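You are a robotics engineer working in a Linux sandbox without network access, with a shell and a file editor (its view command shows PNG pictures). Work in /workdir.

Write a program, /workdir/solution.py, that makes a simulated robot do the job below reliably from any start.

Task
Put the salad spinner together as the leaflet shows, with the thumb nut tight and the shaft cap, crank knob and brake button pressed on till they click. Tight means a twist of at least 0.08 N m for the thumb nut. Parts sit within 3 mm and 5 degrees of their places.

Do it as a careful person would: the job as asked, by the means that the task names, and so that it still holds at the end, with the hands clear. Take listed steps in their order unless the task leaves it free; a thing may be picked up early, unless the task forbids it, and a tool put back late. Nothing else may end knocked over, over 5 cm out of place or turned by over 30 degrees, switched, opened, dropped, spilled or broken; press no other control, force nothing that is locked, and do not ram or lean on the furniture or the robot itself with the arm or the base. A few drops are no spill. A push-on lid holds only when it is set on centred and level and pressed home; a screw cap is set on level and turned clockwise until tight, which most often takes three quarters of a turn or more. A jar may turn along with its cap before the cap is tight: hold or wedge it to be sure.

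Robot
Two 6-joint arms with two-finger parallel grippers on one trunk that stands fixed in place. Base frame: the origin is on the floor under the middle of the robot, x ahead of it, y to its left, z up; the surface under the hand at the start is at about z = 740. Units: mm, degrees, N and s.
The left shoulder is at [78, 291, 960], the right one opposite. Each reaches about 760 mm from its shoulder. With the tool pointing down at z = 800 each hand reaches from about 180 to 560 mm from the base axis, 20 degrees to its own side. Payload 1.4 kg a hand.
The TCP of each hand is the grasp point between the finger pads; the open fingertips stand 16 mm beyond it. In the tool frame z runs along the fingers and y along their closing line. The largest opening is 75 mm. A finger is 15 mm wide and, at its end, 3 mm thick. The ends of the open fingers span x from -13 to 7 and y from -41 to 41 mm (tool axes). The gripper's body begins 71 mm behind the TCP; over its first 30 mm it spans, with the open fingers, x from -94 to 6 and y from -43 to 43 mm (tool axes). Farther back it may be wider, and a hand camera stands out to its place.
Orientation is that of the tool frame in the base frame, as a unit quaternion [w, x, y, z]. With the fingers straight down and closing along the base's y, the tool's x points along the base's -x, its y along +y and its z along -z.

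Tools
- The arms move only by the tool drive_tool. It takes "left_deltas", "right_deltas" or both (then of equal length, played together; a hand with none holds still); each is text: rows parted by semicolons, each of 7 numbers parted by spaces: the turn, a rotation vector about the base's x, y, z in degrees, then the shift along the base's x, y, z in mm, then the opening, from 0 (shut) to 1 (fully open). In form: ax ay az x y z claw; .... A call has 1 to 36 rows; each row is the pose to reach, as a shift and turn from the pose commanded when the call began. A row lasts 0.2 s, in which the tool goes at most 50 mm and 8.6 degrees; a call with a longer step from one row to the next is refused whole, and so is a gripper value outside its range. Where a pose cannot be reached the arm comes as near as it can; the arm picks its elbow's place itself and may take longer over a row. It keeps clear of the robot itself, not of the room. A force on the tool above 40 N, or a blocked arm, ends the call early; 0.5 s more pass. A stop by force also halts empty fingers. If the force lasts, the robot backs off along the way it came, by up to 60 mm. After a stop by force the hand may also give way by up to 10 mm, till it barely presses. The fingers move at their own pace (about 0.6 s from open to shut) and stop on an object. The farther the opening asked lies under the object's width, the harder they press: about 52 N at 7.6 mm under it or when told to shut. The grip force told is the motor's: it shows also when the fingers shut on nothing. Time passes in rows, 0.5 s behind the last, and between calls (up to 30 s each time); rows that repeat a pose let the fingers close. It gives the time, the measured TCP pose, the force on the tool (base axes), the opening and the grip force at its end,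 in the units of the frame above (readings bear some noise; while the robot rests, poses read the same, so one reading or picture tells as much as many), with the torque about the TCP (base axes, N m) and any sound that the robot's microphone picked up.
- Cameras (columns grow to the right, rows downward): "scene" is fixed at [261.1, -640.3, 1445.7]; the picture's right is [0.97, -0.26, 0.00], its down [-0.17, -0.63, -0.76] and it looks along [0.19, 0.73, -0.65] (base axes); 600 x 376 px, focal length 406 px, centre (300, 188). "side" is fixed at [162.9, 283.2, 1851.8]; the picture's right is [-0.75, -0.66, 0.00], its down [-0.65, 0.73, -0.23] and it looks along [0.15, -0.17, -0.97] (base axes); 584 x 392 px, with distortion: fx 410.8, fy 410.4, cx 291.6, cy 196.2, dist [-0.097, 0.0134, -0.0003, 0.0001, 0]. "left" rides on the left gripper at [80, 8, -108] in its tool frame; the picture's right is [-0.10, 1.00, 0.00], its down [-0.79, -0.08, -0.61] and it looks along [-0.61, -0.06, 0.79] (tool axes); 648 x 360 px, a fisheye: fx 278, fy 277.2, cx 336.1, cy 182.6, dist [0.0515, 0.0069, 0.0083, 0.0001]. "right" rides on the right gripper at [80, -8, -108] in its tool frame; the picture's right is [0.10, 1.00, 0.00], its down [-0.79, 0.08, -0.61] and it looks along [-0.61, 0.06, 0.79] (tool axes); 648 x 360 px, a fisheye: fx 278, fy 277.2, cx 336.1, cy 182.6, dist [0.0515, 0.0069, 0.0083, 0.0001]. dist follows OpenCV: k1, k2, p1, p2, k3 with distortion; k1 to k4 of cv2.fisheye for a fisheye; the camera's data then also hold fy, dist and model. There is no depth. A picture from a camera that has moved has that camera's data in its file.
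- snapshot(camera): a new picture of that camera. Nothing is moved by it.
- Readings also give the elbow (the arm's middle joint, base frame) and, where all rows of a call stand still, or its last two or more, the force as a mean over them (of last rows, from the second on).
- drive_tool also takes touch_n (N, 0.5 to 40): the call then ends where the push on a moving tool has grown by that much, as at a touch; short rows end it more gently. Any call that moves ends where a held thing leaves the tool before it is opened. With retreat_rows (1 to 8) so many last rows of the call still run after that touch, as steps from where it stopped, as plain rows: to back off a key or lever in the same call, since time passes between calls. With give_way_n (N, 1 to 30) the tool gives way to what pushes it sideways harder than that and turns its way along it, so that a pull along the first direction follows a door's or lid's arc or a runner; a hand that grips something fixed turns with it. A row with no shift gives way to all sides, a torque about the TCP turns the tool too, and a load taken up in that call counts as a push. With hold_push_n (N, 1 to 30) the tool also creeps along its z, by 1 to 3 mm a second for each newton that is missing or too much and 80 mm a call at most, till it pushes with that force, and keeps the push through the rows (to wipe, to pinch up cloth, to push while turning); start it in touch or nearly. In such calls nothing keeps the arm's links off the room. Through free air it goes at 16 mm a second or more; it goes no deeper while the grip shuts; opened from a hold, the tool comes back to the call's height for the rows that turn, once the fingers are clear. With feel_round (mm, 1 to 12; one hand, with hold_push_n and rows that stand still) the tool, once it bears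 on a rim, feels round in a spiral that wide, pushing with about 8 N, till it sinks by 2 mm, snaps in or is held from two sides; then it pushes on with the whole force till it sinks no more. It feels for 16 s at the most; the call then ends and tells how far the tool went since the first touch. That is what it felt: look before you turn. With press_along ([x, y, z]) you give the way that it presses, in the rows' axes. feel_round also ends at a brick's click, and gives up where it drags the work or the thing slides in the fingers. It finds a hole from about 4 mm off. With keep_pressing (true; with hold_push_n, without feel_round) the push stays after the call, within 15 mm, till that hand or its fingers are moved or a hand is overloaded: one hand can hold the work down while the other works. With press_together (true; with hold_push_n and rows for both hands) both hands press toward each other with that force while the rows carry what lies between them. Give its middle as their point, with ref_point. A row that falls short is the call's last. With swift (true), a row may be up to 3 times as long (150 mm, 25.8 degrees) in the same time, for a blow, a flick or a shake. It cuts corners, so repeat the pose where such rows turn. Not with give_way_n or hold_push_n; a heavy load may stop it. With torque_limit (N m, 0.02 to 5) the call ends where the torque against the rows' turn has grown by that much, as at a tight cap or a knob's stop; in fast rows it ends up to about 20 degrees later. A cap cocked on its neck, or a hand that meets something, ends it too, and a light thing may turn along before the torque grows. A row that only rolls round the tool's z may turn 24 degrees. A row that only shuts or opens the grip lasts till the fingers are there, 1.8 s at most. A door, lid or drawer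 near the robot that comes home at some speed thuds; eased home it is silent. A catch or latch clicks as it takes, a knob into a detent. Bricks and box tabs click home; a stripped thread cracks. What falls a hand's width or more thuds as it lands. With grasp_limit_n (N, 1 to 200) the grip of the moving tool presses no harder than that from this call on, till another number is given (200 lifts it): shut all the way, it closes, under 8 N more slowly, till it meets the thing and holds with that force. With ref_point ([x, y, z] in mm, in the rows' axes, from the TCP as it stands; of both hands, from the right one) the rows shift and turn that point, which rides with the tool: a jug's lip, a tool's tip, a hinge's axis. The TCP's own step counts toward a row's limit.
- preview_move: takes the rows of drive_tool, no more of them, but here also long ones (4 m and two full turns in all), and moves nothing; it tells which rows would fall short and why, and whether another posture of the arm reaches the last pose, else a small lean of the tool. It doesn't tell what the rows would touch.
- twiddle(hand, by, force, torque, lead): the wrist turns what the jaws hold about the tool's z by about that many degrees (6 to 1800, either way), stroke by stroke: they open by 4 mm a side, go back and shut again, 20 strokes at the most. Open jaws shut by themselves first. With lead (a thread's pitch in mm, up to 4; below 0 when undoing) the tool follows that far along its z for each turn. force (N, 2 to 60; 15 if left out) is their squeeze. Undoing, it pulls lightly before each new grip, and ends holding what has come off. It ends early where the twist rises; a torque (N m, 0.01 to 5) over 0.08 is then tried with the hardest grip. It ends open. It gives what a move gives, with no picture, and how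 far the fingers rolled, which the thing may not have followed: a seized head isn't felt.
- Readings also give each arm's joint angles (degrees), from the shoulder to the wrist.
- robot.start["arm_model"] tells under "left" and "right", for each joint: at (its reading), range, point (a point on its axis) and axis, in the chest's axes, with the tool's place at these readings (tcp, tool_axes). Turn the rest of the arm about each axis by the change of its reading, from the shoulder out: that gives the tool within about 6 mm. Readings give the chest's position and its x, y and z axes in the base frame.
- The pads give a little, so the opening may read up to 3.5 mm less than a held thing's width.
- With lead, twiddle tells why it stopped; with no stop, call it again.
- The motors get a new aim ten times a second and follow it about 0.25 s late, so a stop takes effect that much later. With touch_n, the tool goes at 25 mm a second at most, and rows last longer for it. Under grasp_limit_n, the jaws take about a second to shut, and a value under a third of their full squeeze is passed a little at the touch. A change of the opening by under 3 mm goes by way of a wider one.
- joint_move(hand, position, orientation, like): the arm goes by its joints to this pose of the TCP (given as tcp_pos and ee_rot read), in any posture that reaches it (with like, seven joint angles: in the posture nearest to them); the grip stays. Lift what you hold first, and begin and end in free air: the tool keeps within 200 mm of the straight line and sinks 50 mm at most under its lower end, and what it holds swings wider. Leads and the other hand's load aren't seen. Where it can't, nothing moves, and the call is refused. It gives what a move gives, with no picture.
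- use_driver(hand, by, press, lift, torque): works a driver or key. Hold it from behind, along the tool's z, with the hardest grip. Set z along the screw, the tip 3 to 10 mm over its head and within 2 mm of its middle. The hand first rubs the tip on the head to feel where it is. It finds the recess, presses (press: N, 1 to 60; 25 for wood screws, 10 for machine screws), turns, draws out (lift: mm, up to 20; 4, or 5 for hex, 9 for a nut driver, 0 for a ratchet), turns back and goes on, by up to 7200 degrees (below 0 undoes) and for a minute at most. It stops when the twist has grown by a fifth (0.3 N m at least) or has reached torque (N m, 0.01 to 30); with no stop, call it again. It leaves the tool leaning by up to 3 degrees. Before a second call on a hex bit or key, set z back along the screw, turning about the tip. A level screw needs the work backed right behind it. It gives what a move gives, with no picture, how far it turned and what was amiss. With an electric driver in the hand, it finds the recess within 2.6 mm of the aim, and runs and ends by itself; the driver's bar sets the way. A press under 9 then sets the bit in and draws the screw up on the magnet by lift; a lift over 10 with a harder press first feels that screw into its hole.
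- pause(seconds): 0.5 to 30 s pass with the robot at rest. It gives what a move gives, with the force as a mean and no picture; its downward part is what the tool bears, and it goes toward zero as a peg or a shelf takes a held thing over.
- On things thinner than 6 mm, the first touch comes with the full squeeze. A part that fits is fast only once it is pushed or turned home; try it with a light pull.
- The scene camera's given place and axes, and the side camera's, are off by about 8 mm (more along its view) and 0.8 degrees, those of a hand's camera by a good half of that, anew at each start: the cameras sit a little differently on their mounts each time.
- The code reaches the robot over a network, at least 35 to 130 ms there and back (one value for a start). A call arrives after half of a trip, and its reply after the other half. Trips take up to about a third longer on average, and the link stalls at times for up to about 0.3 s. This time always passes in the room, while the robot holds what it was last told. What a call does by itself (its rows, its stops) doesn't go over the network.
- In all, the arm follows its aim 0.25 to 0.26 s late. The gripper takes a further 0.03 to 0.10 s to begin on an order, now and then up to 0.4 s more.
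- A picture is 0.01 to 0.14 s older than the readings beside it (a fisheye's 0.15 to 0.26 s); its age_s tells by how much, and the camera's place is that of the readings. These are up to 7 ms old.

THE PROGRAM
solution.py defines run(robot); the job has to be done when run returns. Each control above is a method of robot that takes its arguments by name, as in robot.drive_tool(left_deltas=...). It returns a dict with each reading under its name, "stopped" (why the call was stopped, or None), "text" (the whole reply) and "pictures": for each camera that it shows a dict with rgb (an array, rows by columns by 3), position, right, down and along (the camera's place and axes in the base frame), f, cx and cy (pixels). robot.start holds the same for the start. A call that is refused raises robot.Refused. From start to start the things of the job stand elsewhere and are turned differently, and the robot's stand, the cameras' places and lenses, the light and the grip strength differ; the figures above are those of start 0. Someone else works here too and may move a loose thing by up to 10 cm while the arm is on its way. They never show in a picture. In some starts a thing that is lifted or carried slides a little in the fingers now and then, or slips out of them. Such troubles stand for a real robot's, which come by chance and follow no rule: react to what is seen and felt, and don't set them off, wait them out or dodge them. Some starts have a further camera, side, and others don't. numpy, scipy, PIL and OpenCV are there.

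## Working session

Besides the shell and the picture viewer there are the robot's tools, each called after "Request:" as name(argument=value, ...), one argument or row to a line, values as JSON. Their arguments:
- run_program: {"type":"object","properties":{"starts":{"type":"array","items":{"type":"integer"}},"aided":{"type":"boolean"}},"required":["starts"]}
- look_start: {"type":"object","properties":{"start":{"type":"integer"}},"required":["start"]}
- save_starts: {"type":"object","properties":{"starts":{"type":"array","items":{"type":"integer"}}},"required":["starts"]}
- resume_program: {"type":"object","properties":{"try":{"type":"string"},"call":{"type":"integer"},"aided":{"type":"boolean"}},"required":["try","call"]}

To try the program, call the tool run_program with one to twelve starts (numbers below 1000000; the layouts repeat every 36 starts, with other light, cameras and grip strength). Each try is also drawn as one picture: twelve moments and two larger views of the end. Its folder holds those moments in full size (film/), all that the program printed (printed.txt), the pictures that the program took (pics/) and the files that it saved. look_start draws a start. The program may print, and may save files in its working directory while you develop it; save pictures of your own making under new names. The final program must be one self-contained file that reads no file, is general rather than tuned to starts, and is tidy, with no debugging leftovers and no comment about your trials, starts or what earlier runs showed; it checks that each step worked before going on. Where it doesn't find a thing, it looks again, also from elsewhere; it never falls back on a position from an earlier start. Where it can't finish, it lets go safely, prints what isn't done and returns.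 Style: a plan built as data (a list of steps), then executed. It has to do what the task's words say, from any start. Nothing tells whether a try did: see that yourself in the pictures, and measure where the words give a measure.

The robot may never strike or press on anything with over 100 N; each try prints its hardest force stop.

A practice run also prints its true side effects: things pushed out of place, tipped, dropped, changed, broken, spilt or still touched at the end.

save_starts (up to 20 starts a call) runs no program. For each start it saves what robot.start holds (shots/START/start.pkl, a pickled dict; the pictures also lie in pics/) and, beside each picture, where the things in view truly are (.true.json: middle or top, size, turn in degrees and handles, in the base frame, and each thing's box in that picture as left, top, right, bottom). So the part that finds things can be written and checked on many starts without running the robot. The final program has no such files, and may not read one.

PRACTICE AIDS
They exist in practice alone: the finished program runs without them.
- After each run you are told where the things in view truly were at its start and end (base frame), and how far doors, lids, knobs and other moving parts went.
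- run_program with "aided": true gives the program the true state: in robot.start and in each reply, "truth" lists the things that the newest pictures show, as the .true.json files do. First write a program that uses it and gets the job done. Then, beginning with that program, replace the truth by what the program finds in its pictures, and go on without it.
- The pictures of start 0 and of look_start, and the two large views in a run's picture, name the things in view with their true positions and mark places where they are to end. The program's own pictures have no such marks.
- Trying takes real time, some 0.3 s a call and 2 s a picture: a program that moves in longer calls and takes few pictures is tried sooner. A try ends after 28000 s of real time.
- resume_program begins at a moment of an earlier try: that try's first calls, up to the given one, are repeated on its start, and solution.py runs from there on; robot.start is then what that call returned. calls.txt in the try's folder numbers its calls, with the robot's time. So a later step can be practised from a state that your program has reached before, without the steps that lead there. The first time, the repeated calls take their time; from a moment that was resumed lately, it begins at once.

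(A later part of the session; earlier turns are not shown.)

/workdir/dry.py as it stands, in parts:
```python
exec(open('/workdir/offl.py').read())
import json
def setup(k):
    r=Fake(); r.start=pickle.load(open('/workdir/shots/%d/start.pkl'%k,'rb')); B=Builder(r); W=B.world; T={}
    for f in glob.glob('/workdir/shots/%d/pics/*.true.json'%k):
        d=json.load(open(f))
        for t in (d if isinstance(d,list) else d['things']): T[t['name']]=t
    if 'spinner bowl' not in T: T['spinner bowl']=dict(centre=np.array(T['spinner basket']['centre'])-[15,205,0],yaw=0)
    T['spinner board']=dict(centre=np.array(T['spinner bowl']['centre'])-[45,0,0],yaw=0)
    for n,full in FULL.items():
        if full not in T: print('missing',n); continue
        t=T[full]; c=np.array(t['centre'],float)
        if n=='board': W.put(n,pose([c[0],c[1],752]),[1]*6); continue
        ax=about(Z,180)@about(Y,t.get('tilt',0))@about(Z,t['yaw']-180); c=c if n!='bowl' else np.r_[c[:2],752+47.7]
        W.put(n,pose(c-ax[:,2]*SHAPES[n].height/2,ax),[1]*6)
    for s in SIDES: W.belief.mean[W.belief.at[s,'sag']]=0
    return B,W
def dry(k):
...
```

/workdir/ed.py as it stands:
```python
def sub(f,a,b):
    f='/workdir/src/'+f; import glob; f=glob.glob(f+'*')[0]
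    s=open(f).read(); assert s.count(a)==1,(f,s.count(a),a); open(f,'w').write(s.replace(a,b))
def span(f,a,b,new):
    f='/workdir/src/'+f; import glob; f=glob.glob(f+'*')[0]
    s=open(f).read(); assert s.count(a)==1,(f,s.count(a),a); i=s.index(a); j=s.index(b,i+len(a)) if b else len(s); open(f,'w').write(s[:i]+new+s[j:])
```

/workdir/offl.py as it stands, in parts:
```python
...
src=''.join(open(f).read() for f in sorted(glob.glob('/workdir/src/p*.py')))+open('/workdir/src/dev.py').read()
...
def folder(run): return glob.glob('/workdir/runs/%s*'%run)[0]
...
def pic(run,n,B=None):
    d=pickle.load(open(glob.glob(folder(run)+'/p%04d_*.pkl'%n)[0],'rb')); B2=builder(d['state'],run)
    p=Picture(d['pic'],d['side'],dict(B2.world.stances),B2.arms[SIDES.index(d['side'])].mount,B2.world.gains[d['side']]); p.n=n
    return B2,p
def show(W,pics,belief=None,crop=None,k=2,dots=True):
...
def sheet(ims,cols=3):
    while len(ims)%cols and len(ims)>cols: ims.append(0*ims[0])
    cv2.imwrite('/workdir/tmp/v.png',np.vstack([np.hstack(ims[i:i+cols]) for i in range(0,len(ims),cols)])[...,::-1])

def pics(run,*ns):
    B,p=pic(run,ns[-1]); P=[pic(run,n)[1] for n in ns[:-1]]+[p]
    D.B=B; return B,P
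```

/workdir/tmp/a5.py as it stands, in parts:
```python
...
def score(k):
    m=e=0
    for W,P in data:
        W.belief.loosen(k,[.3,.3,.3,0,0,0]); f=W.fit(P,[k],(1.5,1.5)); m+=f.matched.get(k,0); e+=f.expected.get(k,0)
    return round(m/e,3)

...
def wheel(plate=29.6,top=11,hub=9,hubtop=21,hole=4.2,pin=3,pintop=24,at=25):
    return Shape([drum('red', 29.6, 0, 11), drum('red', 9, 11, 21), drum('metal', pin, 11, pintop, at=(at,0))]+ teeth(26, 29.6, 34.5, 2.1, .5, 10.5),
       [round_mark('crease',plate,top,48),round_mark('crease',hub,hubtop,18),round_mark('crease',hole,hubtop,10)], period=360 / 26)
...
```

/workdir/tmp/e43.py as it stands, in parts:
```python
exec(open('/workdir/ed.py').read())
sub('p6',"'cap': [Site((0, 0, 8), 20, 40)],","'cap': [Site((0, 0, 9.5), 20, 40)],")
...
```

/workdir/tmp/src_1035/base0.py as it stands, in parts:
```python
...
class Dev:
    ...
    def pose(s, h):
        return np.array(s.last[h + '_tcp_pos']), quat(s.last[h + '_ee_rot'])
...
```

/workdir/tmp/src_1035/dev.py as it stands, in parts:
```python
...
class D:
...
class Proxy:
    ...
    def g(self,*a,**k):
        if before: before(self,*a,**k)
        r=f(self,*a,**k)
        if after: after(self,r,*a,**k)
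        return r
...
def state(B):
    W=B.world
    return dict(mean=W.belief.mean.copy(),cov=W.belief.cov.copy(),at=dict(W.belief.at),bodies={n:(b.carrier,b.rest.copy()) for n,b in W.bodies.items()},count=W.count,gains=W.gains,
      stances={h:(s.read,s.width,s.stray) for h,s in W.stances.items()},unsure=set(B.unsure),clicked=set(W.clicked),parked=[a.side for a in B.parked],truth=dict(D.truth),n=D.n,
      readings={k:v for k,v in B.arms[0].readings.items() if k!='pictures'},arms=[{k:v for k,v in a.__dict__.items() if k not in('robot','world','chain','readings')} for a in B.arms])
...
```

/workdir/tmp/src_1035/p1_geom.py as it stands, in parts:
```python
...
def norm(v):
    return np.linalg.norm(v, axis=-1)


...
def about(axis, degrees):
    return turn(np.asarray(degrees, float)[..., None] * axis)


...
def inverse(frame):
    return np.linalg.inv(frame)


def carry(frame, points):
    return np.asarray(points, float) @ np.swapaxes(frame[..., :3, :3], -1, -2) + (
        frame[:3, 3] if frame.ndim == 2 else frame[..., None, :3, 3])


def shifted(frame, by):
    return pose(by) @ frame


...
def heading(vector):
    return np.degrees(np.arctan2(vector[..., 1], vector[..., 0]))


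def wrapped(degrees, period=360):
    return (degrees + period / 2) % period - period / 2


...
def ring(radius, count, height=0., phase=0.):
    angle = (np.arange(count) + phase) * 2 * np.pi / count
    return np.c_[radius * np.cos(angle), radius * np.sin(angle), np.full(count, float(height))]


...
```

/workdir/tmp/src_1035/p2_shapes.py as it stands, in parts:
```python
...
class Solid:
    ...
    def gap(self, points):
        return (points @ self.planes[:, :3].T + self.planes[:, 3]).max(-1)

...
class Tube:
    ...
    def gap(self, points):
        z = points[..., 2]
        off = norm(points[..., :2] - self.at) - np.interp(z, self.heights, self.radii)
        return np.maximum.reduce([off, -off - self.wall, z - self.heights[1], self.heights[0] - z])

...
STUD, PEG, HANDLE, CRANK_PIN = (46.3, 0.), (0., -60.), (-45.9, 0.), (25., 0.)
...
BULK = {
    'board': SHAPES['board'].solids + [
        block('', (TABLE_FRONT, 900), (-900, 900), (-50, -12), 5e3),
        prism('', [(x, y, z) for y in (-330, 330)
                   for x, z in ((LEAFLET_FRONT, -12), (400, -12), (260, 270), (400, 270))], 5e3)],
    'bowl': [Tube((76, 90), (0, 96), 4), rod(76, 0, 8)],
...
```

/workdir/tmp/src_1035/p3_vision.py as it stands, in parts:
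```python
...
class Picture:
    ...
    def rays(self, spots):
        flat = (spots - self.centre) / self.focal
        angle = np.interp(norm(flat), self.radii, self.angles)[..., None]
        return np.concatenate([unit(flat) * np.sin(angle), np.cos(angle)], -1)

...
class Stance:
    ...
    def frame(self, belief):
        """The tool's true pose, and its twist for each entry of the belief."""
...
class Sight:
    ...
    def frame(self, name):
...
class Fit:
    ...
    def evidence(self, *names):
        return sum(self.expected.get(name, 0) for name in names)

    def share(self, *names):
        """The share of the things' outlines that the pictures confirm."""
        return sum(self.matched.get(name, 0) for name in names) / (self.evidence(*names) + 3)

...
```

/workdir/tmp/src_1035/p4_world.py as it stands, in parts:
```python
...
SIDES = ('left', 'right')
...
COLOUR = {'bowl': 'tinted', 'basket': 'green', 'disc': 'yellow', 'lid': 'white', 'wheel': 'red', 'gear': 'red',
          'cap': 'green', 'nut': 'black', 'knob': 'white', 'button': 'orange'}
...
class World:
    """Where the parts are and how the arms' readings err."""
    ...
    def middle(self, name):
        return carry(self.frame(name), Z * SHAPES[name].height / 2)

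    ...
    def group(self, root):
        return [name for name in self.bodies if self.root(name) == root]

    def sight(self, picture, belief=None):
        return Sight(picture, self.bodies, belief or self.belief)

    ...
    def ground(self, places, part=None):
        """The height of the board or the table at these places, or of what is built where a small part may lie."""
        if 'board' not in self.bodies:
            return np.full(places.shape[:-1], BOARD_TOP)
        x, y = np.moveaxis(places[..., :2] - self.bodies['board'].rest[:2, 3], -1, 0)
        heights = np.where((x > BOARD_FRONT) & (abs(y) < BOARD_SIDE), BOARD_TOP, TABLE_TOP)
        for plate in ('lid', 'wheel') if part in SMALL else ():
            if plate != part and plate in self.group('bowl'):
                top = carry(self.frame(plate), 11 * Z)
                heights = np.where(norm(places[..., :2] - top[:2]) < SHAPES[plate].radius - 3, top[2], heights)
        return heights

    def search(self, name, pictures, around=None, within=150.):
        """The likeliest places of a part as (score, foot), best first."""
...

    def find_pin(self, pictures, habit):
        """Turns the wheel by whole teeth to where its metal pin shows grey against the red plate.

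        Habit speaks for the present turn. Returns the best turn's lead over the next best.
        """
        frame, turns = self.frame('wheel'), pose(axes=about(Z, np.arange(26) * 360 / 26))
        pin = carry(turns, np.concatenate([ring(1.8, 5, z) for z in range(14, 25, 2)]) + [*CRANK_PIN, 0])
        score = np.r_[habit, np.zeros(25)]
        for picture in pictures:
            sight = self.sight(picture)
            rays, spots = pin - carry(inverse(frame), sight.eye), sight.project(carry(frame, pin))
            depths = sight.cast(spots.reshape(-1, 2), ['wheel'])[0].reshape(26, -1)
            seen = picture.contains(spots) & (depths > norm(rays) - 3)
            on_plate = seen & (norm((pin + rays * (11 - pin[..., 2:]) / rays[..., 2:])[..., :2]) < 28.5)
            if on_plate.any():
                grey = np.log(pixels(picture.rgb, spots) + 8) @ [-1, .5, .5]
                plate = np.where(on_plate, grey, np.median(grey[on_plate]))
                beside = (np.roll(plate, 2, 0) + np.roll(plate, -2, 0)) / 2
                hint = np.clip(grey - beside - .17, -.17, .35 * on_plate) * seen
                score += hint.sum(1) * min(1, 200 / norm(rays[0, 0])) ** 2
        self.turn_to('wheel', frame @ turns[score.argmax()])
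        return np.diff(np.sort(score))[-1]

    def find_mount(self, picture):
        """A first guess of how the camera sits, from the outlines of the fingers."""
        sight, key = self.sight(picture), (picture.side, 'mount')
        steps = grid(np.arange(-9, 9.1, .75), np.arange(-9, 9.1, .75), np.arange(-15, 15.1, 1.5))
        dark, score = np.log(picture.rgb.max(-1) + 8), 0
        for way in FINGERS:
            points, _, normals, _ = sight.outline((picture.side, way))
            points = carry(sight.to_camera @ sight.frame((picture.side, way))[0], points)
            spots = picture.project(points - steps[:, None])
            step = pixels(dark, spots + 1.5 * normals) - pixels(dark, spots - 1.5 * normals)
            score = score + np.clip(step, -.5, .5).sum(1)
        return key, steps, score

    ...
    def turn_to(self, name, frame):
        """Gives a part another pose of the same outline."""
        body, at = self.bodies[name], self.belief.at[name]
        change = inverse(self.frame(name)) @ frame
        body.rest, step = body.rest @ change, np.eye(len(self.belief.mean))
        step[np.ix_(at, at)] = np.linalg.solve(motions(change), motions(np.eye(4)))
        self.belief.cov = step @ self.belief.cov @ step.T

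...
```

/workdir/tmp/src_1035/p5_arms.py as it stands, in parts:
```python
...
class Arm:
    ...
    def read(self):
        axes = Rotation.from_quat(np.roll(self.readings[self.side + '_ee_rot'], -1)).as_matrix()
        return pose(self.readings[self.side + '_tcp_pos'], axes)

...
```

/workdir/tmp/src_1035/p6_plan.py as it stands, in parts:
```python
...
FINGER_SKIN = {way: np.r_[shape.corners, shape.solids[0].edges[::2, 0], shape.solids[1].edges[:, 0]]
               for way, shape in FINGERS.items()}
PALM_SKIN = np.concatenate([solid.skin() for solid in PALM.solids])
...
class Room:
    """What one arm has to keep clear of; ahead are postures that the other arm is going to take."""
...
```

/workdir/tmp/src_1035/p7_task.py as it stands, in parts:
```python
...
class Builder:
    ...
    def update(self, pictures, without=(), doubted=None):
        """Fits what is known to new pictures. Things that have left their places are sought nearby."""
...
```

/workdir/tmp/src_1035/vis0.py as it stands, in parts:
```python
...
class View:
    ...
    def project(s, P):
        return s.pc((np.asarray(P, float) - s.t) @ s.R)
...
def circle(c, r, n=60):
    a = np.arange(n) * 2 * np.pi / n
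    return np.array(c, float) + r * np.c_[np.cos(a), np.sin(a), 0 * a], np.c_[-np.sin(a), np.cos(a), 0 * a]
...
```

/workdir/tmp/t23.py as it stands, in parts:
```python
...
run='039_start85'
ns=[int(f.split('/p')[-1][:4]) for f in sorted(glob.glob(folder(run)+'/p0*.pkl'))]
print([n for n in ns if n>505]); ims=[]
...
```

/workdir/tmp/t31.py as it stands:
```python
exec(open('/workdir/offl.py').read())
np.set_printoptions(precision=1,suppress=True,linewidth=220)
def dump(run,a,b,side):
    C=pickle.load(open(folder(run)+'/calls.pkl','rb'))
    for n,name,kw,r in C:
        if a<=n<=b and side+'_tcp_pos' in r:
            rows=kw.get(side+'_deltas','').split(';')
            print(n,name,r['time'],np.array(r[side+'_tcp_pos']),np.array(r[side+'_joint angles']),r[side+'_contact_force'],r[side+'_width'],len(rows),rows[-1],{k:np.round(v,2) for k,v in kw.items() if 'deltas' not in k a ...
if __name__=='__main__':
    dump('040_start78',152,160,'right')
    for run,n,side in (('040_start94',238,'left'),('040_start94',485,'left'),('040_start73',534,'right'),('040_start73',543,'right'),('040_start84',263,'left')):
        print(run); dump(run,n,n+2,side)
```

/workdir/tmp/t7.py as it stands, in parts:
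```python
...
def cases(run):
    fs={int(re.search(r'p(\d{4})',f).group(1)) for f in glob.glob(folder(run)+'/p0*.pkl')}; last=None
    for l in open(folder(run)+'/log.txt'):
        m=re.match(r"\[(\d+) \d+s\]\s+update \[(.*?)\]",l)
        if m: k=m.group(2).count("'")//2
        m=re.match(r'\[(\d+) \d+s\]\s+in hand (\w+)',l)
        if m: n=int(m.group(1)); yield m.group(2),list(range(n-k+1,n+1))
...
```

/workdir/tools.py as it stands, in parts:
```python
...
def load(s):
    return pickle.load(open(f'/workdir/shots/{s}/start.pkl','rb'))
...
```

```bash
cd /workdir; cat > tmp/t30.py <<'E'
exec(open('/workdir/offl.py').read())
ims=[]
for run,n in (('040_start94',236),('040_start94',483),('040_start73',533),('040_start84',261)):
    B,p=pic(run,n)
    im=show(B.world,[p],k=1.5,dots=False)[0]
    cv2.putText(im,'%s %d %s'%(run,n,p.side),(5,20),0,.6,(255,255,0),2)
    ims.append(im)
    print(run,n,{k:B.world.frame(k)[:3,3].round() for k in B.world.bodies})
sheet(ims,2)
E
python3 tmp/t30.py
```

```text
040_start94 236 {'lid': array([443., 163., 840.]), 'disc': array([443., 163., 830.]), 'basket': array([442., 162., 761.]), 'bowl': array([443., 163., 753.]), 'board': array([396., 162., 752.]), 'wheel': array([293., 126., 752.]), 'gear': array([444., 164., 851.]), 'cap': array([443., 163., 864.]), 'nut': array([268., -46., 752.]), 'knob': array([ 387., -203.,  752.]), 'button': array([212., 185., 750.])}
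040_start94 483 {'lid': array([441., 163., 840.]), 'disc': array([441., 162., 830.]), 'basket': array([441., 162., 761.]), 'bowl': array([441., 162., 752.]), 'board': array([396., 162., 752.]), 'wheel': array([433., 117., 851.]), 'gear': array([442., 162., 851.]), 'cap': array([442., 162., 863.]), 'nut': array([434., 118., 872.]), 'knob': array([457., 125., 862.]), 'button': array([213., 184., 741.])}
040_start73 533 {'lid': array([545., 113., 840.]), 'disc': array([545., 112., 829.]), 'basket': array([545., 113., 761.]), 'bowl': array([545., 113., 752.]), 'board': array([498., 112., 752.]), 'wheel': array([519., 152., 851.]), 'gear': array([545., 113., 851.]), 'cap': array([545., 112., 863.]), 'nut': array([519., 151., 872.]), 'knob': array([534., 132., 862.]), 'button': array([580., -21., 752.])}
040_start84 261 {'lid': array([443., 110., 840.]), 'disc': array([443., 110., 829.]), 'basket': array([443., 110., 761.]), 'bowl': array([443., 110., 752.]), 'board': array([396., 108., 752.]), 'wheel': array([486.,  92., 851.]), 'gear': array([443., 110., 851.]), 'cap': array([443., 110., 863.]), 'nut': array([ 211., -282.,  741.]), 'knob': array([ 320., -308.,  752.]), 'button': array([292., 287., 753.])}
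```

View /workdir/tmp/v.png

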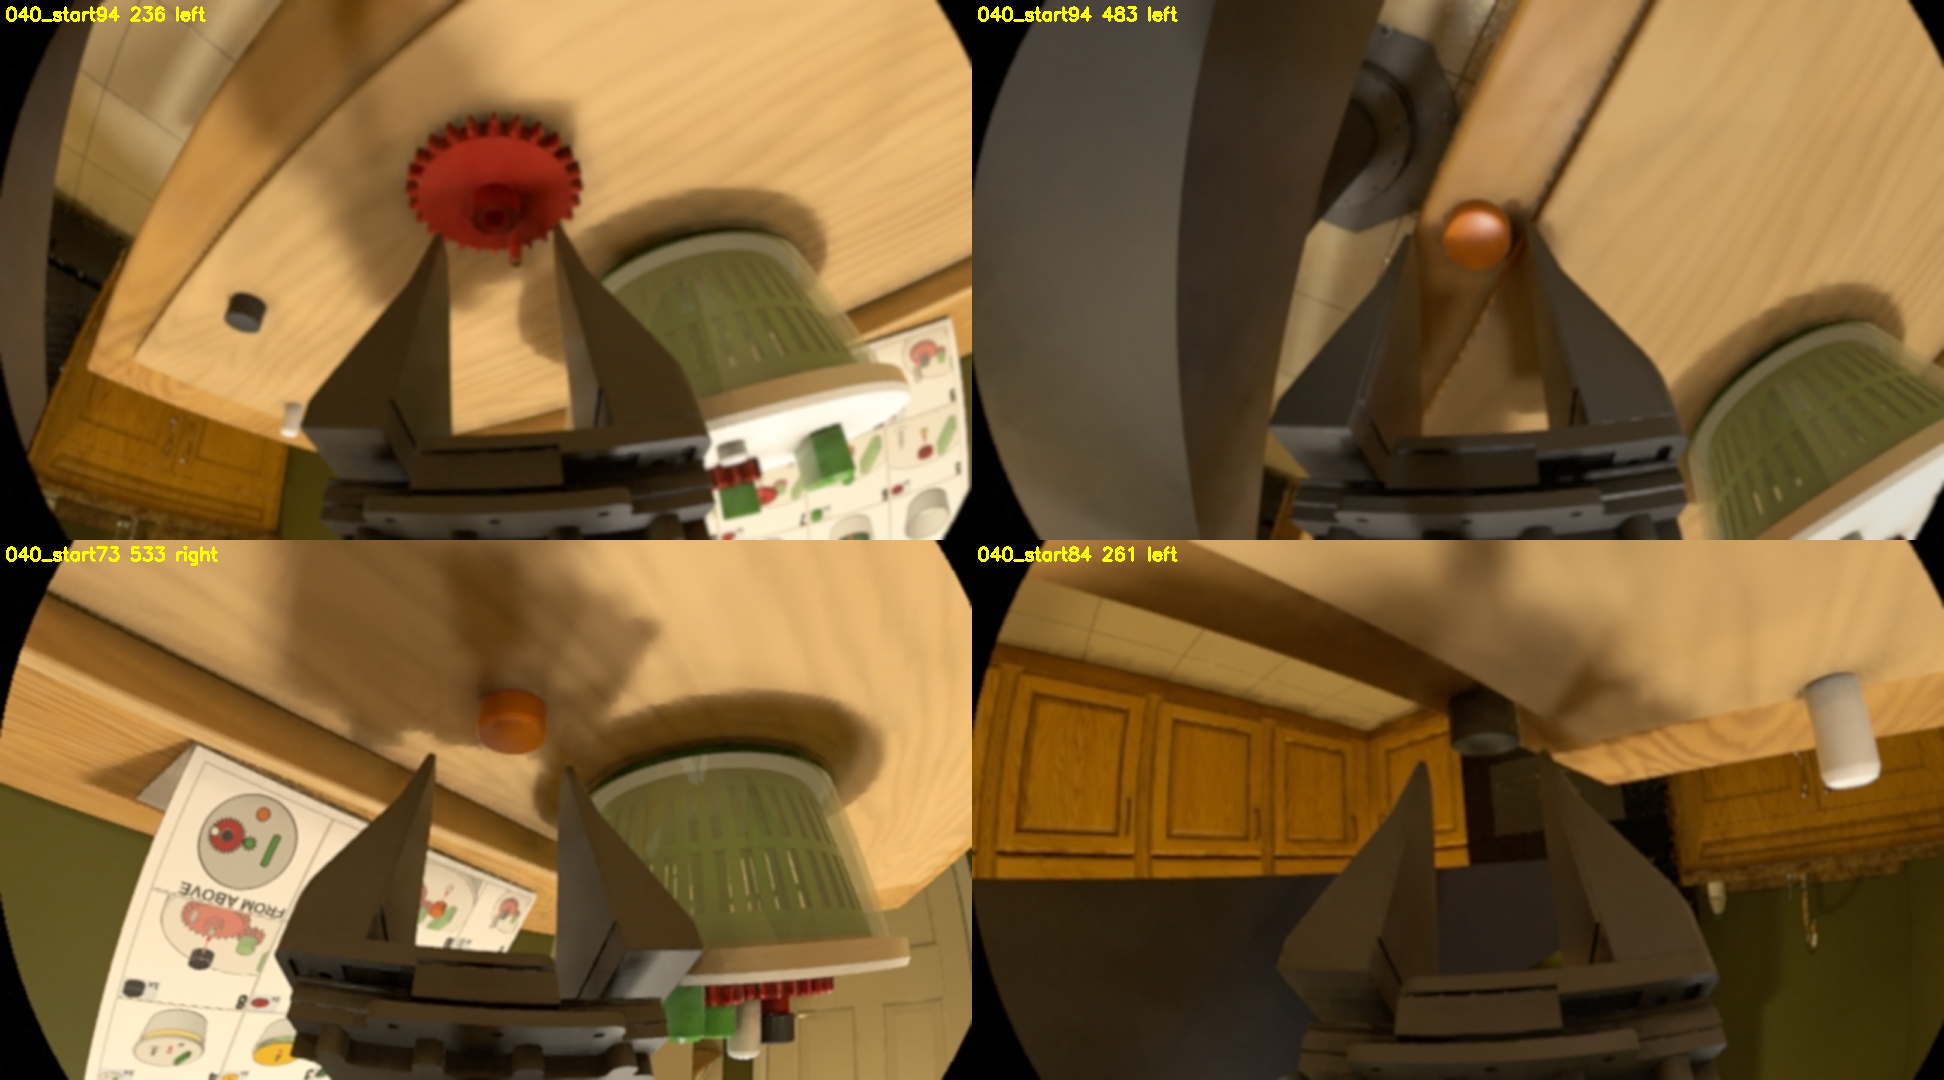

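```bash
cd /workdir; sed -n '/^FINGERS\|^PALM\|^def finger\|^BULK/,+12p' src/p2*.py | head -80; cat > tmp/t32.py <<'E'
exec(open('/workdir/offl.py').read())
np.set_printoptions(precision=1,suppress=True,linewidth=220)
for run,n,m,side,name in (('040_start94',236,239,'left','wheel'),('040_start94',483,486,'left','button'),('040_start73',533,535,'right','button'),('040_start73',539,544,'right','button'),('040_start84',261,264,'left','nut')):
    C=pickle.load(open(folder(run)+'/calls.pkl','rb'))
    nxt=min(int(f.split('/p')[-1][:4]) for f in glob.glob(folder(run)+'/p0*.pkl') if int(f.split('/p')[-1][:4])>m)
    B,p=pic(run,n); B.update([p],doubted=name); a=B.arms[SIDES.index(side)]
    for k,nm,kw,r in C:
        if k==m: a.readings.update(r)
    R=Room(a)
    hand=np.concatenate([skin + Y * way * a.width / 2 for way, skin in FINGER_SKIN.items()] + [PALM_SKIN])
    for dz in (0,-10):
      P=carry(shifted(a.tool,Z*dz),hand); out=[]
      for b,f in R.frames.items():
        loc=(P-f[:3,3])@f[:3,:3]; g=np.min([pc.gap(loc) for pc in BULK[b]],0)
        if g.min()<14: out.append((b,round(g.min(),1),hand[g.argmin()].round()))
      print(run,m,dz,out)
E
python3 tmp/t32.py
```

```text
def finger(side):
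    outline = [(6.27, 0, 15), (-5.4, 0, 15), (6.27, 2.72, 15), (-5.4, 2.72, 15),
               (6.27, 0, -11), (-27.6, 0, -11), (6.27, 7.3, -11), (-20, 7.3, -11)]
    root = outline[4:] + [(6.27, 0, -71), (-79, 0, -71), (6.27, 24, -52), (6.27, 24, -71), (-60, 20, -71)]
    return Shape([prism('black', np.multiply(outline, (1, side, 1)), 2.5),
                  prism('', np.multiply(root, (1, side, 1)), 50.)])


FINGERS = {1: finger(1), -1: finger(-1)}
PALM = Shape([block('', (-94, 7), (-45, 45), (-105, -68), 25.), block('', (-25, 8), (-62, 62), (-82, -64), 25.),
              block('', (-76, -12), (-32, 32), (-190, -105), 45.), block('', (-12, 70), (-8, 8), (-124, -108), 25.),
              block('', (68, 104), (-22, 22), (-134, -98), 20.)])

BULK = {
    'board': SHAPES['board'].solids + [
        block('', (TABLE_FRONT, 900), (-900, 900), (-50, -12), 5e3),
        prism('', [(x, y, z) for y in (-330, 330)
                   for x, z in ((LEAFLET_FRONT, -12), (400, -12), (260, 270), (400, 270))], 5e3)],
    'bowl': [Tube((76, 90), (0, 96), 4), rod(76, 0, 8)],
    'basket': [Tube((63, 80), (0, 76), 5), rod(63, 0, 4), rod(10, 0, 62)],
    'disc': [rod(79, 0, 10), rod(6, 10, 22), rod(4.6, 22, 42)],
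    'lid': [rod(94, 0, 11), block('', (-54, -38), (-33, 33), (11, 35), 20.), rod(4, 11, 43, STUD), rod(6, 11, 19, PEG)],
    'wheel': [rod(34.5, 0, 11), rod(9, 11, 21), rod(3, 11, 24, CRANK_PIN)],
    **{name: [rod(SHAPES[name].radius, 0, SHAPES[name].height)] for name in ('gear', 'cap', 'nut', 'knob', 'button')}}
SKIN = {name: np.concatenate([piece.skin() for piece in pieces]) for name, pieces in BULK.items()}

040_start94 239 0 [('wheel', np.float64(8.7), array([  3., -19.,  15.]))]
040_start94 239 -10 [('lid', np.float64(13.0), array([-56.,  45., -68.])), ('wheel', np.float64(3.4), array([  6., -21.,  15.]))]
040_start94 486 0 [('board', np.float64(2.5), array([-5., 20., 15.])), ('button', np.float64(6.9), array([-2., 20., 15.]))]
040_start94 486 -10 [('board', np.float64(-4.6), array([-7., 23., 12.])), ('button', np.float64(6.9), array([-2., 20., 15.]))]
040_start73 535 0 [('lid', np.float64(8.0), array([-25.,  62., -64.])), ('bowl', np.float64(11.7), array([-25.,  62., -64.])), ('button', np.float64(4.5), array([ 6., 23., 14.]))]
040_start73 535 -10 [('lid', np.float64(7.9), array([-25.,  62., -64.])), ('bowl', np.float64(11.1), array([-56.,  45., -68.])), ('board', np.float64(4.2), array([ 6., 26., 15.])), ('button', np.float64(4.4), array([ 6., 23.,  8.]))]
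040_start73 544 0 [('lid', np.float64(9.2), array([-25.,  62., -64.])), ('bowl', np.float64(12.9), array([-25.,  62., -64.])), ('button', np.float64(4.4), array([ 6., 23., 14.]))]
040_start73 544 -10 [('lid', np.float64(8.9), array([-56.,  45., -68.])), ('bowl', np.float64(11.5), array([-56.,  45., -68.])), ('board', np.float64(4.5), array([ 6., 26., 15.])), ('button', np.float64(4.4), array([ 6., 23., 14.]))]
040_start84 264 0 [('board', np.float64(4.9), array([ 6., 21., 15.])), ('nut', np.float64(6.4), array([  6., -18.,  11.]))]
040_start84 264 -10 [('board', np.float64(1.7), array([ 6., 23.,  4.])), ('nut', np.float64(6.4), array([  6., -18.,  11.]))]
```

```bash
cd /workdir; cat >> tmp/t32.py <<'E'
    if run=='040_start73':
        rim=carry(inverse(a.tool)@B.world.frame('lid'),ring(93.6,72,11)); print(rim[np.argsort(rim[:,1])[:9]])
E
python3 tmp/t32.py | grep -A9 "start73.* -10"; python3 - <<'E'
import cv2,numpy as np
a=cv2.imread('/workdir/start0/pics/000_scene.png'); b=cv2.imread('/workdir/start0/pics/000_side.png')
print(a.shape,b.shape)
cv2.imwrite('/workdir/tmp/v.png',np.vstack([cv2.resize(a,(1500,940),interpolation=cv2.INTER_CUBIC),cv2.resize(b,(1500,1006),interpolation=cv2.INTER_CUBIC)]))
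E
```

```text
040_start73 535 -10 [('lid', np.float64(7.9), array([-25.,  62., -64.])), ('bowl', np.float64(11.1), array([-56.,  45., -68.])), ('board', np.float64(4.2), array([ 6., 26., 15.])), ('button', np.float64(4.4), array([ 6., 23.,  8.]))]
[[ -92.9   31.   -22.8]
 [ -99.9   31.2  -18.4]
 [ -86.    31.4  -27.1]
 [-106.7   32.2  -14.1]
 [ -79.2   32.6  -31.4]
 [-113.5   33.9   -9.9]
 [ -72.5   34.4  -35.7]
 [-120.1   36.3   -5.8]
 [ -65.9   37.   -39.8]]
--
040_start73 544 -10 [('lid', np.float64(8.9), array([-56.,  45., -68.])), ('bowl', np.float64(11.5), array([-56.,  45., -68.])), ('board', np.float64(4.5), array([ 6., 26., 15.])), ('button', np.float64(4.4), array([ 6., 23., 14.]))]
[[ -94.    31.5  -21.6]
 [-100.9   31.8  -17.3]
 [ -87.1   31.9  -26. ]
 [-107.7   32.8  -12.9]
 [ -80.3   33.   -30.3]
 [-114.5   34.5   -8.7]
 [ -73.5   34.9  -34.6]
 [-121.1   36.9   -4.5]
 [ -67.    37.4  -38.7]]
(376, 600, 3) (392, 584, 3)
```

```bash
cd /workdir; cp -r src tmp/src_1135; python3 - <<'E'
exec(open('/workdir/ed.py').read())
sub('p4',"""            on_plate = seen & (norm((pin + rays * (11 - pin[..., 2:]) / rays[..., 2:])[..., :2]) < 28.5)
""","""            onward = rays * (11 - pin[..., 2:]) / rays[..., 2:]
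            on_plate = seen & (norm((pin + onward)[..., :2]) < 28.5) & (depths > norm(rays + onward) - 3)
""")
sub('p4',"""            if plate != part and plate in self.group('bowl'):""","""            if COLOUR[plate] != COLOUR[part] or part == 'gear':
                XX""") if 0 else None
E
cat > tmp/t33.py <<'E'
exec(open('/workdir/offl.py').read())
import re,inspect
np.set_printoptions(precision=1,suppress=True,linewidth=220)
code=src[src.index('    def find_pin'):src.index('    def find_mount')].replace('self.turn_to(','self.last=score; (').replace("('wheel', frame @ turns[score.argmax()])","()")
import textwrap; exec(textwrap.dedent(code)); World.find_pin=find_pin
TRUE={'040_start84':9,'040_start83':-7,'040_start136':-121,'040_start128':-171,'040_start94':19,'040_start73':-51,'040_start78':173,'040_start75':95}
for run,yaw in TRUE.items():
    log=open(folder(run)+'/log.txt').read(); part=log[log.index('checkpoint knob'):log.index('checkpoint button')]
    out=[]
    for n,k,habit in re.findall(r'\[(\d+) \d+s\]   pin (\d) habit ([\d.]+)',part):
        n,k=int(n),int(k)
        if not k: continue
        ns=sorted(m for m in (int(f.split('/p')[-1][:4]) for f in glob.glob(folder(run)+'/p0*.pkl')) if m<=n)[-k:]
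        B,P=pics(run,*ns); 
        try: B.update(P if float(habit) else P[-1:],['knob'])
        except Exception as e: print(e)
        B.world.find_pin(P,0); s=B.world.last
        t=int(round(wrapped(yaw-heading(B.world.frame('wheel')[:3,0]))/(360/26)))%26
        out.append('%d%s:%.1f/%.1f'%(n,'h' if float(habit) else '',s[t],np.delete(s,t).max()))
    print(run,' '.join(out))
E
python3 tmp/t33.py
```

```text
040_start84 446:0.0/2.3 449:8.2/3.7 468h:0.3/1.1 473h:0.3/4.4 480h:-0.3/0.3 487h:0.2/1.7 494h:0.3/2.6 501h:-0.4/0.3 508h:0.2/1.5 516h:0.3/1.5 527h:0.3/3.8 535h:-0.8/0.1 542h:0.0/0.5 547h:-0.1/1.1 554h:0.0/1.2 560h:0.0/0.8 568h:-0.1/0.8 572h:-0.0/0.5 588:0.3/0.7 594:1.6/1.3 597:8.4/-1.2 627h:0.0/1.7 631h:0.0/0.5
040_start83 484:0.0/0.3 491:2.4/0.9 493:9.3/3.1 517h:-0.0/0.8 524h:-0.1/4.7 531h:0.0/0.9 536h:-0.1/5.1 549h:-0.1/5.2 557h:-0.2/2.1 566h:-0.1/5.1 570h:0.0/4.2 589:1.8/0.3 597:2.5/0.3 599:8.9/2.6 621h:-0.0/1.2 624h:-0.0/1.3 629h:0.0/1.6 635h:-0.3/1.2 640h:-0.2/1.4
040_start136 515:9.8/2.4 534h:11.3/0.7 538h:11.0/1.6 546h:11.0/0.4 554h:11.0/2.0 560h:11.0/0.5 564h:11.0/3.2 572h:11.0/0.4 581h:10.6/1.1 589h:11.0/3.5 593h:11.0/0.3 601h:10.6/4.1 605h:11.0/0.3 627:10.3/0.0 659:2.3/1.0 667:12.8/1.4 709h:11.6/0.2 715h:11.6/1.2
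040_start128 480:9.9/0.1 498h:14.1/0.6 502h:12.7/0.3
040_start94 425:7.2/4.1 429:7.2/4.5 432:8.7/3.7 459h:0.2/1.2 463h:0.2/1.1
040_start73 449:0.6/2.2 452:0.5/1.1 455:1.1/0.2 458:1.0/0.3 462:2.4/-1.1 489h:1.2/1.9 492h:1.2/2.1 497h:1.1/1.8 505h:1.2/1.9 508h:1.2/1.9
040_start78 657:9.5/3.2 678h:13.6/0.9 686h:13.3/1.7
040_start75 486:-0.6/1.3 489:-1.0/1.2 496:8.1/-0.3 523h:8.2/2.1 530h:5.6/2.0 538h:6.0/3.4
```

```bash
cd /workdir; cat > tmp/t34.py <<'E'
exec(open('/workdir/tmp/t33.py').read().split('TRUE=')[0])
ims=[]
for run,ns in (('040_start84',(472,473)),('040_start83',(523,524)),('040_start83',(535,536)),('040_start136',(600,601)),('040_start94',(425,)),('040_start73',(449,)),('040_start73',(452,)),('040_start73',(455,)),('040_start73',(458,)),('040_start73',(462,))):
    B,P=pics(run,*ns); B.update(P,['knob']); p=P[0]
    B.world.find_pin([p],0); s=B.world.last; print(run,ns,np.sort(s)[-3:],np.argsort(s)[-3:])
    S=B.world.sight(p); c=B.world.middle('wheel')+10*Z; k=3.2
    im=show(B.world,[p],k=k,dots=False)[0]
    for t in np.argsort(s)[-1:]:
        for z in (11,26):
            u,v=S.project(carry(B.world.frame('wheel')@pose(axes=about(Z,t*360/26)),[[*CRANK_PIN,z]]))[0]
            cv2.circle(im,(int((u+.5)*k),int((v+.5)*k)),3,(0,255,255),1)
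    u,v=S.project(c[None])[0]*k
    im=cv2.getRectSubPix(im,(480,400),(float(u),float(v)))
    cv2.putText(im,'%s %d'%(run,ns[0]),(5,20),0,.6,(255,255,0),2); ims.append(im)
sheet(ims,4)
E
python3 tmp/t34.py
```

```text
040_start84 (472, 473) [0.3 0.4 4.1] [24  4 16]
040_start83 (523, 524) [1.8 2.7 4.7] [ 6  9 10]
040_start83 (535, 536) [1.  1.2 4.8] [23  1  0]
040_start136 (600, 601) [0.3 3.8 9.8] [9 1 0]
040_start94 (425,) [2.8 4.1 7.2] [ 3 25  0]
040_start73 (449,) [0.6 1.  2.2] [ 0  1 16]
040_start73 (452,) [0.  0.4 0.7] [ 9  6 12]
040_start73 (455,) [1.  1.  1.7] [ 8  7 24]
040_start73 (458,) [0.  0.1 0.2] [24 22  2]
040_start73 (462,) [0.6 1.5 1.7] [12  0  4]
```

View /workdir/tmp/v.png

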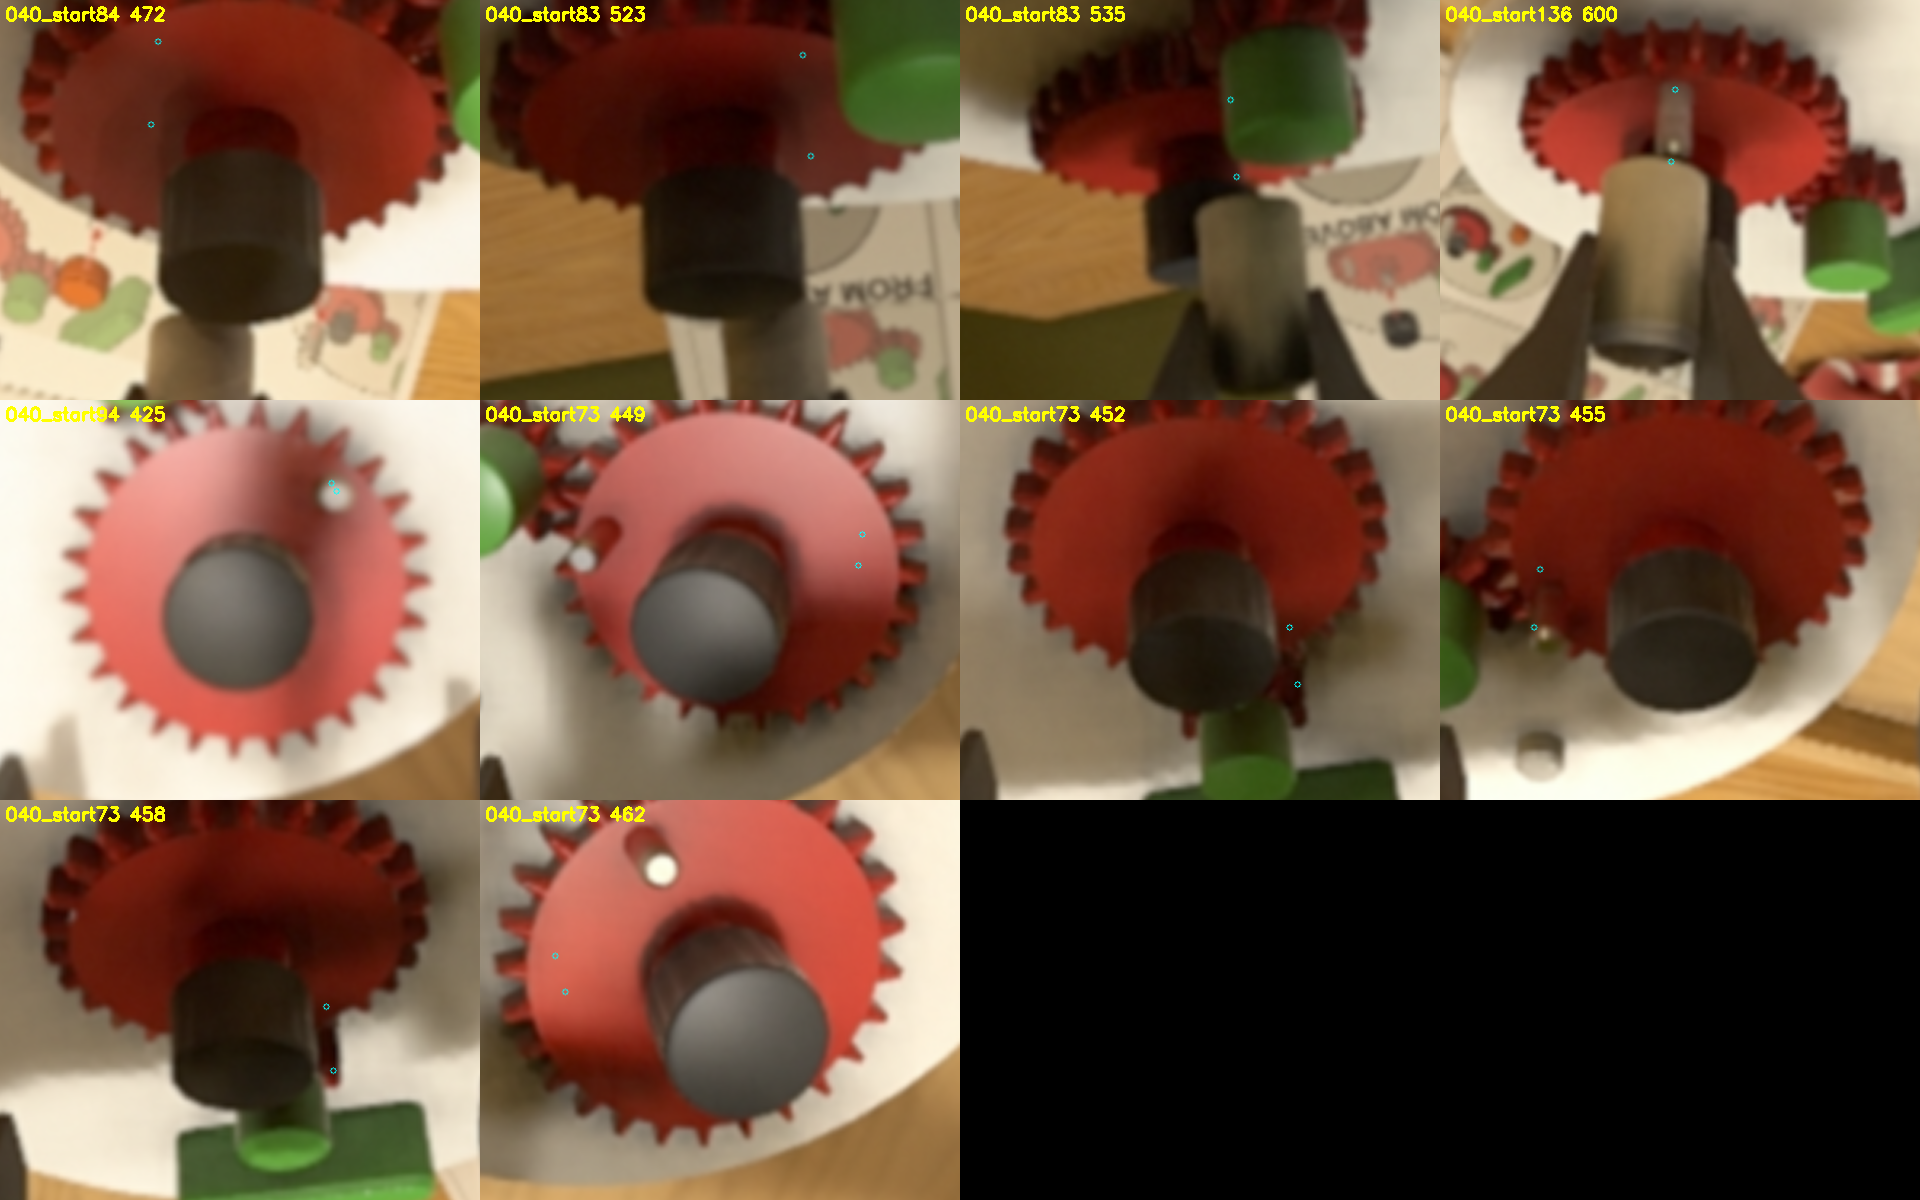

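```bash
cd /workdir; for r in 038_start97 039_start85 037_start212 031_start58; do echo $r; sed -n '/checkpoint knob/,/checkpoint button/p' runs/$r/log.txt | grep -E "in hand|snap" | tail -2 | cut -c1-200; done; cat > tmp/t35.py <<'E'
exec(open('/workdir/offl.py').read())
import re
from multiprocessing import Pool
TRUE={'040_start84':9,'040_start83':-7,'040_start136':-121,'040_start128':-171,'040_start94':19,'040_start73':-51,'040_start78':173,'040_start75':95}
def one(job):
    run,n,yaw=job
    try:
        B,p=pic(run,n); D.log=open('/dev/null','w')
        B.unsure.discard('wheel')
        f=B.update([p],['knob'])
        if f.share('wheel')<.45 or f.evidence('wheel')<30: return None
        W=B.world; fr=W.frame('wheel')
        if yaw is not None:
            t=round(wrapped(yaw-heading(fr[:3,0]))/(360/26)); W.turn_to('wheel',fr@pose(axes=about(Z,t*360/26)))
        for k in ('knob',):
            if k in B.unsure and k in W.bodies and W.bodies[k].carrier is None: del W.bodies[k]
        return run,n,state(B)
    except Exception as e: print(run,n,e)
jobs=[]
for run,yaw in TRUE.items():
    log=open(folder(run)+'/log.txt').read()
    a,b=(int(re.search('checkpoint %s call (\d+)'%k,log)[1]) for k in ('knob','button'))
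    b=max(int(m) for m in re.findall(r'\[(\d+) \d+s\]   in hand knob',log))
    ns=sorted(int(f.split('/p')[-1][:4]) for f in glob.glob(folder(run)+'/p0*.pkl'))
    jobs+=[(run,n,yaw) for n in ns if a<=n<=b]
print(len(jobs))
with Pool(8) as P: R=[r for r in P.map(one,jobs) if r]
pickle.dump(R,open('tmp/pins.pkl','wb')); print(len(R))
E
nproc; time OMP_NUM_THREADS=1 python3 tmp/t35.py 2>&1 | tail
```

```text
038_start97
[505 1616s]   in hand knob E[477.1 -55.2 900.6] y87 t0.4  miss [-0.2 -0.3 22.4] | wheel E[493.4 -35.7 863.1] y-130 t0.4 
[507 1631s]   reply ['heard: snap']
039_start85
[471 1818s]   in hand knob E[403.9  13.9 899.4] y16 t0.7  miss [-0.2 -0.7 21.8] | wheel E[406.6  39.4 862.6] y-96 t0.2 
[477 1841s]   reply ['heard: snap']
037_start212
[720 2307s]   in hand knob E[629.2  26.3 899.1] y-33 t0.3 T[635, 31, 899] y139 t1 miss [ 0.6 -0.5 21.3] | wheel E[647.6  10.7 862.7] y140 t0.4 T[654, 16, 863] y140 t0
[725 2332s]   reply ['heard: snap']
031_start58
[437 1435s]   in hand knob E[449.9 118.6 898.7] y50 t0.5 T[451, 118, 899] y163 t1 miss [ 1.   0.9 21. ] | wheel E[424.1 118.7 862.8] y-3 t0.3 T[425, 118, 863] y-2 t0
[442 1451s]   reply ['heard: snap']
2
/workdir/tmp/t35.py:22: SyntaxWarning: invalid escape sequence '\d'
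  a,b=(int(re.search('checkpoint %s call (\d+)'%k,log)[1]) for k in ('knob','button'))
198
164
real	0m32.012s
user	1m2.314s
sys	0m0.314s
```

```bash
cd /workdir; ls shots/3/pics | head -5; python3 - <<'E'
import re
s=open('/workdir/tmp/t35.py').read()
s=s.replace("TRUE={","TRUE={'038_start97':-130,'039_start85':-96,'037_start212':140,'031_start58':-3,")
s=s.replace("print(len(jobs))","""import json
for run in list(TRUE)+['039_start92']:
    k=int(run.split('start')[1])%36; T=None
    for f in glob.glob('/workdir/shots/%d/pics/*.true.json'%k):
        j=json.load(open(f)); j=j if isinstance(j,list) else j.get('things',j)
        for t in j:
            if t['name']=='crank wheel': T=t
    log=open(folder(run)+'/log.txt').read()
    a=int(re.search(r'checkpoint wheel call (\\d+)',log)[1]); b=int(re.search(r'\\[(\\d+) \\d+s\\] took wheel',log)[1])
    l=re.search(r'took wheel.*',log)[0]; m=re.search(r'located wheel E\\[ *([-\\d.]+) +([-\\d.]+).*',log)
    print(run,T and (T['centre'],T['yaw']),m[0])
    if T and abs(float(m[1])-T['centre'][0])<12 and abs(float(m[2])-T['centre'][1])<12:
        ns=sorted(int(f.split('/p')[-1][:4]) for f in glob.glob(folder(run)+'/p0*.pkl'))
        loc=int(re.search(r'\\[(\\d+) \\d+s\\] located wheel',log)[1])
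        jobs+=[(run,n,T['yaw']) for n in ns if a<n<=b]
print(len(jobs))""").replace('Pool(8)','Pool(2)').replace("re.search('checkpoint %s call (\\d+)'","re.search(r'checkpoint %s call (\\d+)'")
open('/workdir/tmp/t35.py','w').write(s)
E
time OMP_NUM_THREADS=1 python3 tmp/t35.py 2>&1 | tail -22
```

```text
000_left.json
000_left.png
000_left.true.json
000_right.json
000_right.png
Traceback (most recent call last):
  File "/workdir/tmp/t35.py", line 22, in <module>
    a,b=(int(re.search(r'checkpoint %s call (\d+)'%k,log)[1]) for k in ('knob','button'))
    ^^^
  File "/workdir/tmp/t35.py", line 22, in <genexpr>
    a,b=(int(re.search(r'checkpoint %s call (\d+)'%k,log)[1]) for k in ('knob','button'))
             ~~~~~~~~~~~~~~~~~~~~~~~~~~~~~~~~~~~~~~~~~~~~^^^
TypeError: 'NoneType' object is not subscriptable
real	0m0.487s
user	0m0.400s
sys	0m0.036s
```

```bash
cd /workdir; sed -i "s/for k in ('knob','button'))/for k in ('knob','knob'))/" tmp/t35.py; time OMP_NUM_THREADS=1 python3 tmp/t35.py 2>&1 | tail -22
```

```text
038_start97 ([326.0, -439.0, 759.0], 141.0) located wheel E[ 328.7 -439.9  758.7] y142 t12.7 
039_start85 ([260.0, -111.0, 764.0], -23.0) located wheel E[ 258.  -115.1  764.7] y-24 t0.5 
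037_start212 ([446.0, -133.0, 764.0], 135.0) located wheel E[ 438.5 -138.2  764.3] y121 t0.2 T[446, -133, 764] y135 t0
031_start58 ([295.0, 125.0, 764.0], -16.0) located wheel E[293.7 125.8 764.3] y-16 t0.2 T[295, 125, 764] y-16 t0
040_start84 ([273.0, 41.0, 764.0], -10.0) located wheel E[272.7  39.2 764.2] y-10 t0.3 
040_start83 ([368.0, 68.0, 764.0], 20.0) located wheel E[370.4  65.5 764. ] y-160 t0.3 
040_start136 ([518.0, -124.0, 764.0], -91.0) located wheel E[ 514.5 -121.4  763.5] y-91 t0.5 
040_start128 ([411.0, -442.0, 759.0], 81.0) located wheel E[ 402.2 -446.7  755.5] y80 t12.3 
040_start94 ([295.0, 125.0, 764.0], -16.0) located wheel E[293.5 125.8 764.3] y-17 t0.3 
040_start73 ([392.0, 30.0, 764.0], -84.0) located wheel E[393.4  30.4 763.8] y-83 t0.2 
040_start78 ([458.0, -140.0, 764.0], 85.0) located wheel E[ 454.5 -142.7  764.2] y85 t0.3 
040_start75 ([278.0, -255.0, 763.0], 160.0) located wheel E[ 281.1 -264.7  763.2] y160 t21.0 
039_start92 ([411.0, -442.0, 759.0], 81.0) located wheel E[ 403.7 -446.3  758.4] y81 t12.2 
280
228
real	0m37.443s
user	1m12.371s
sys	0m0.355s
```

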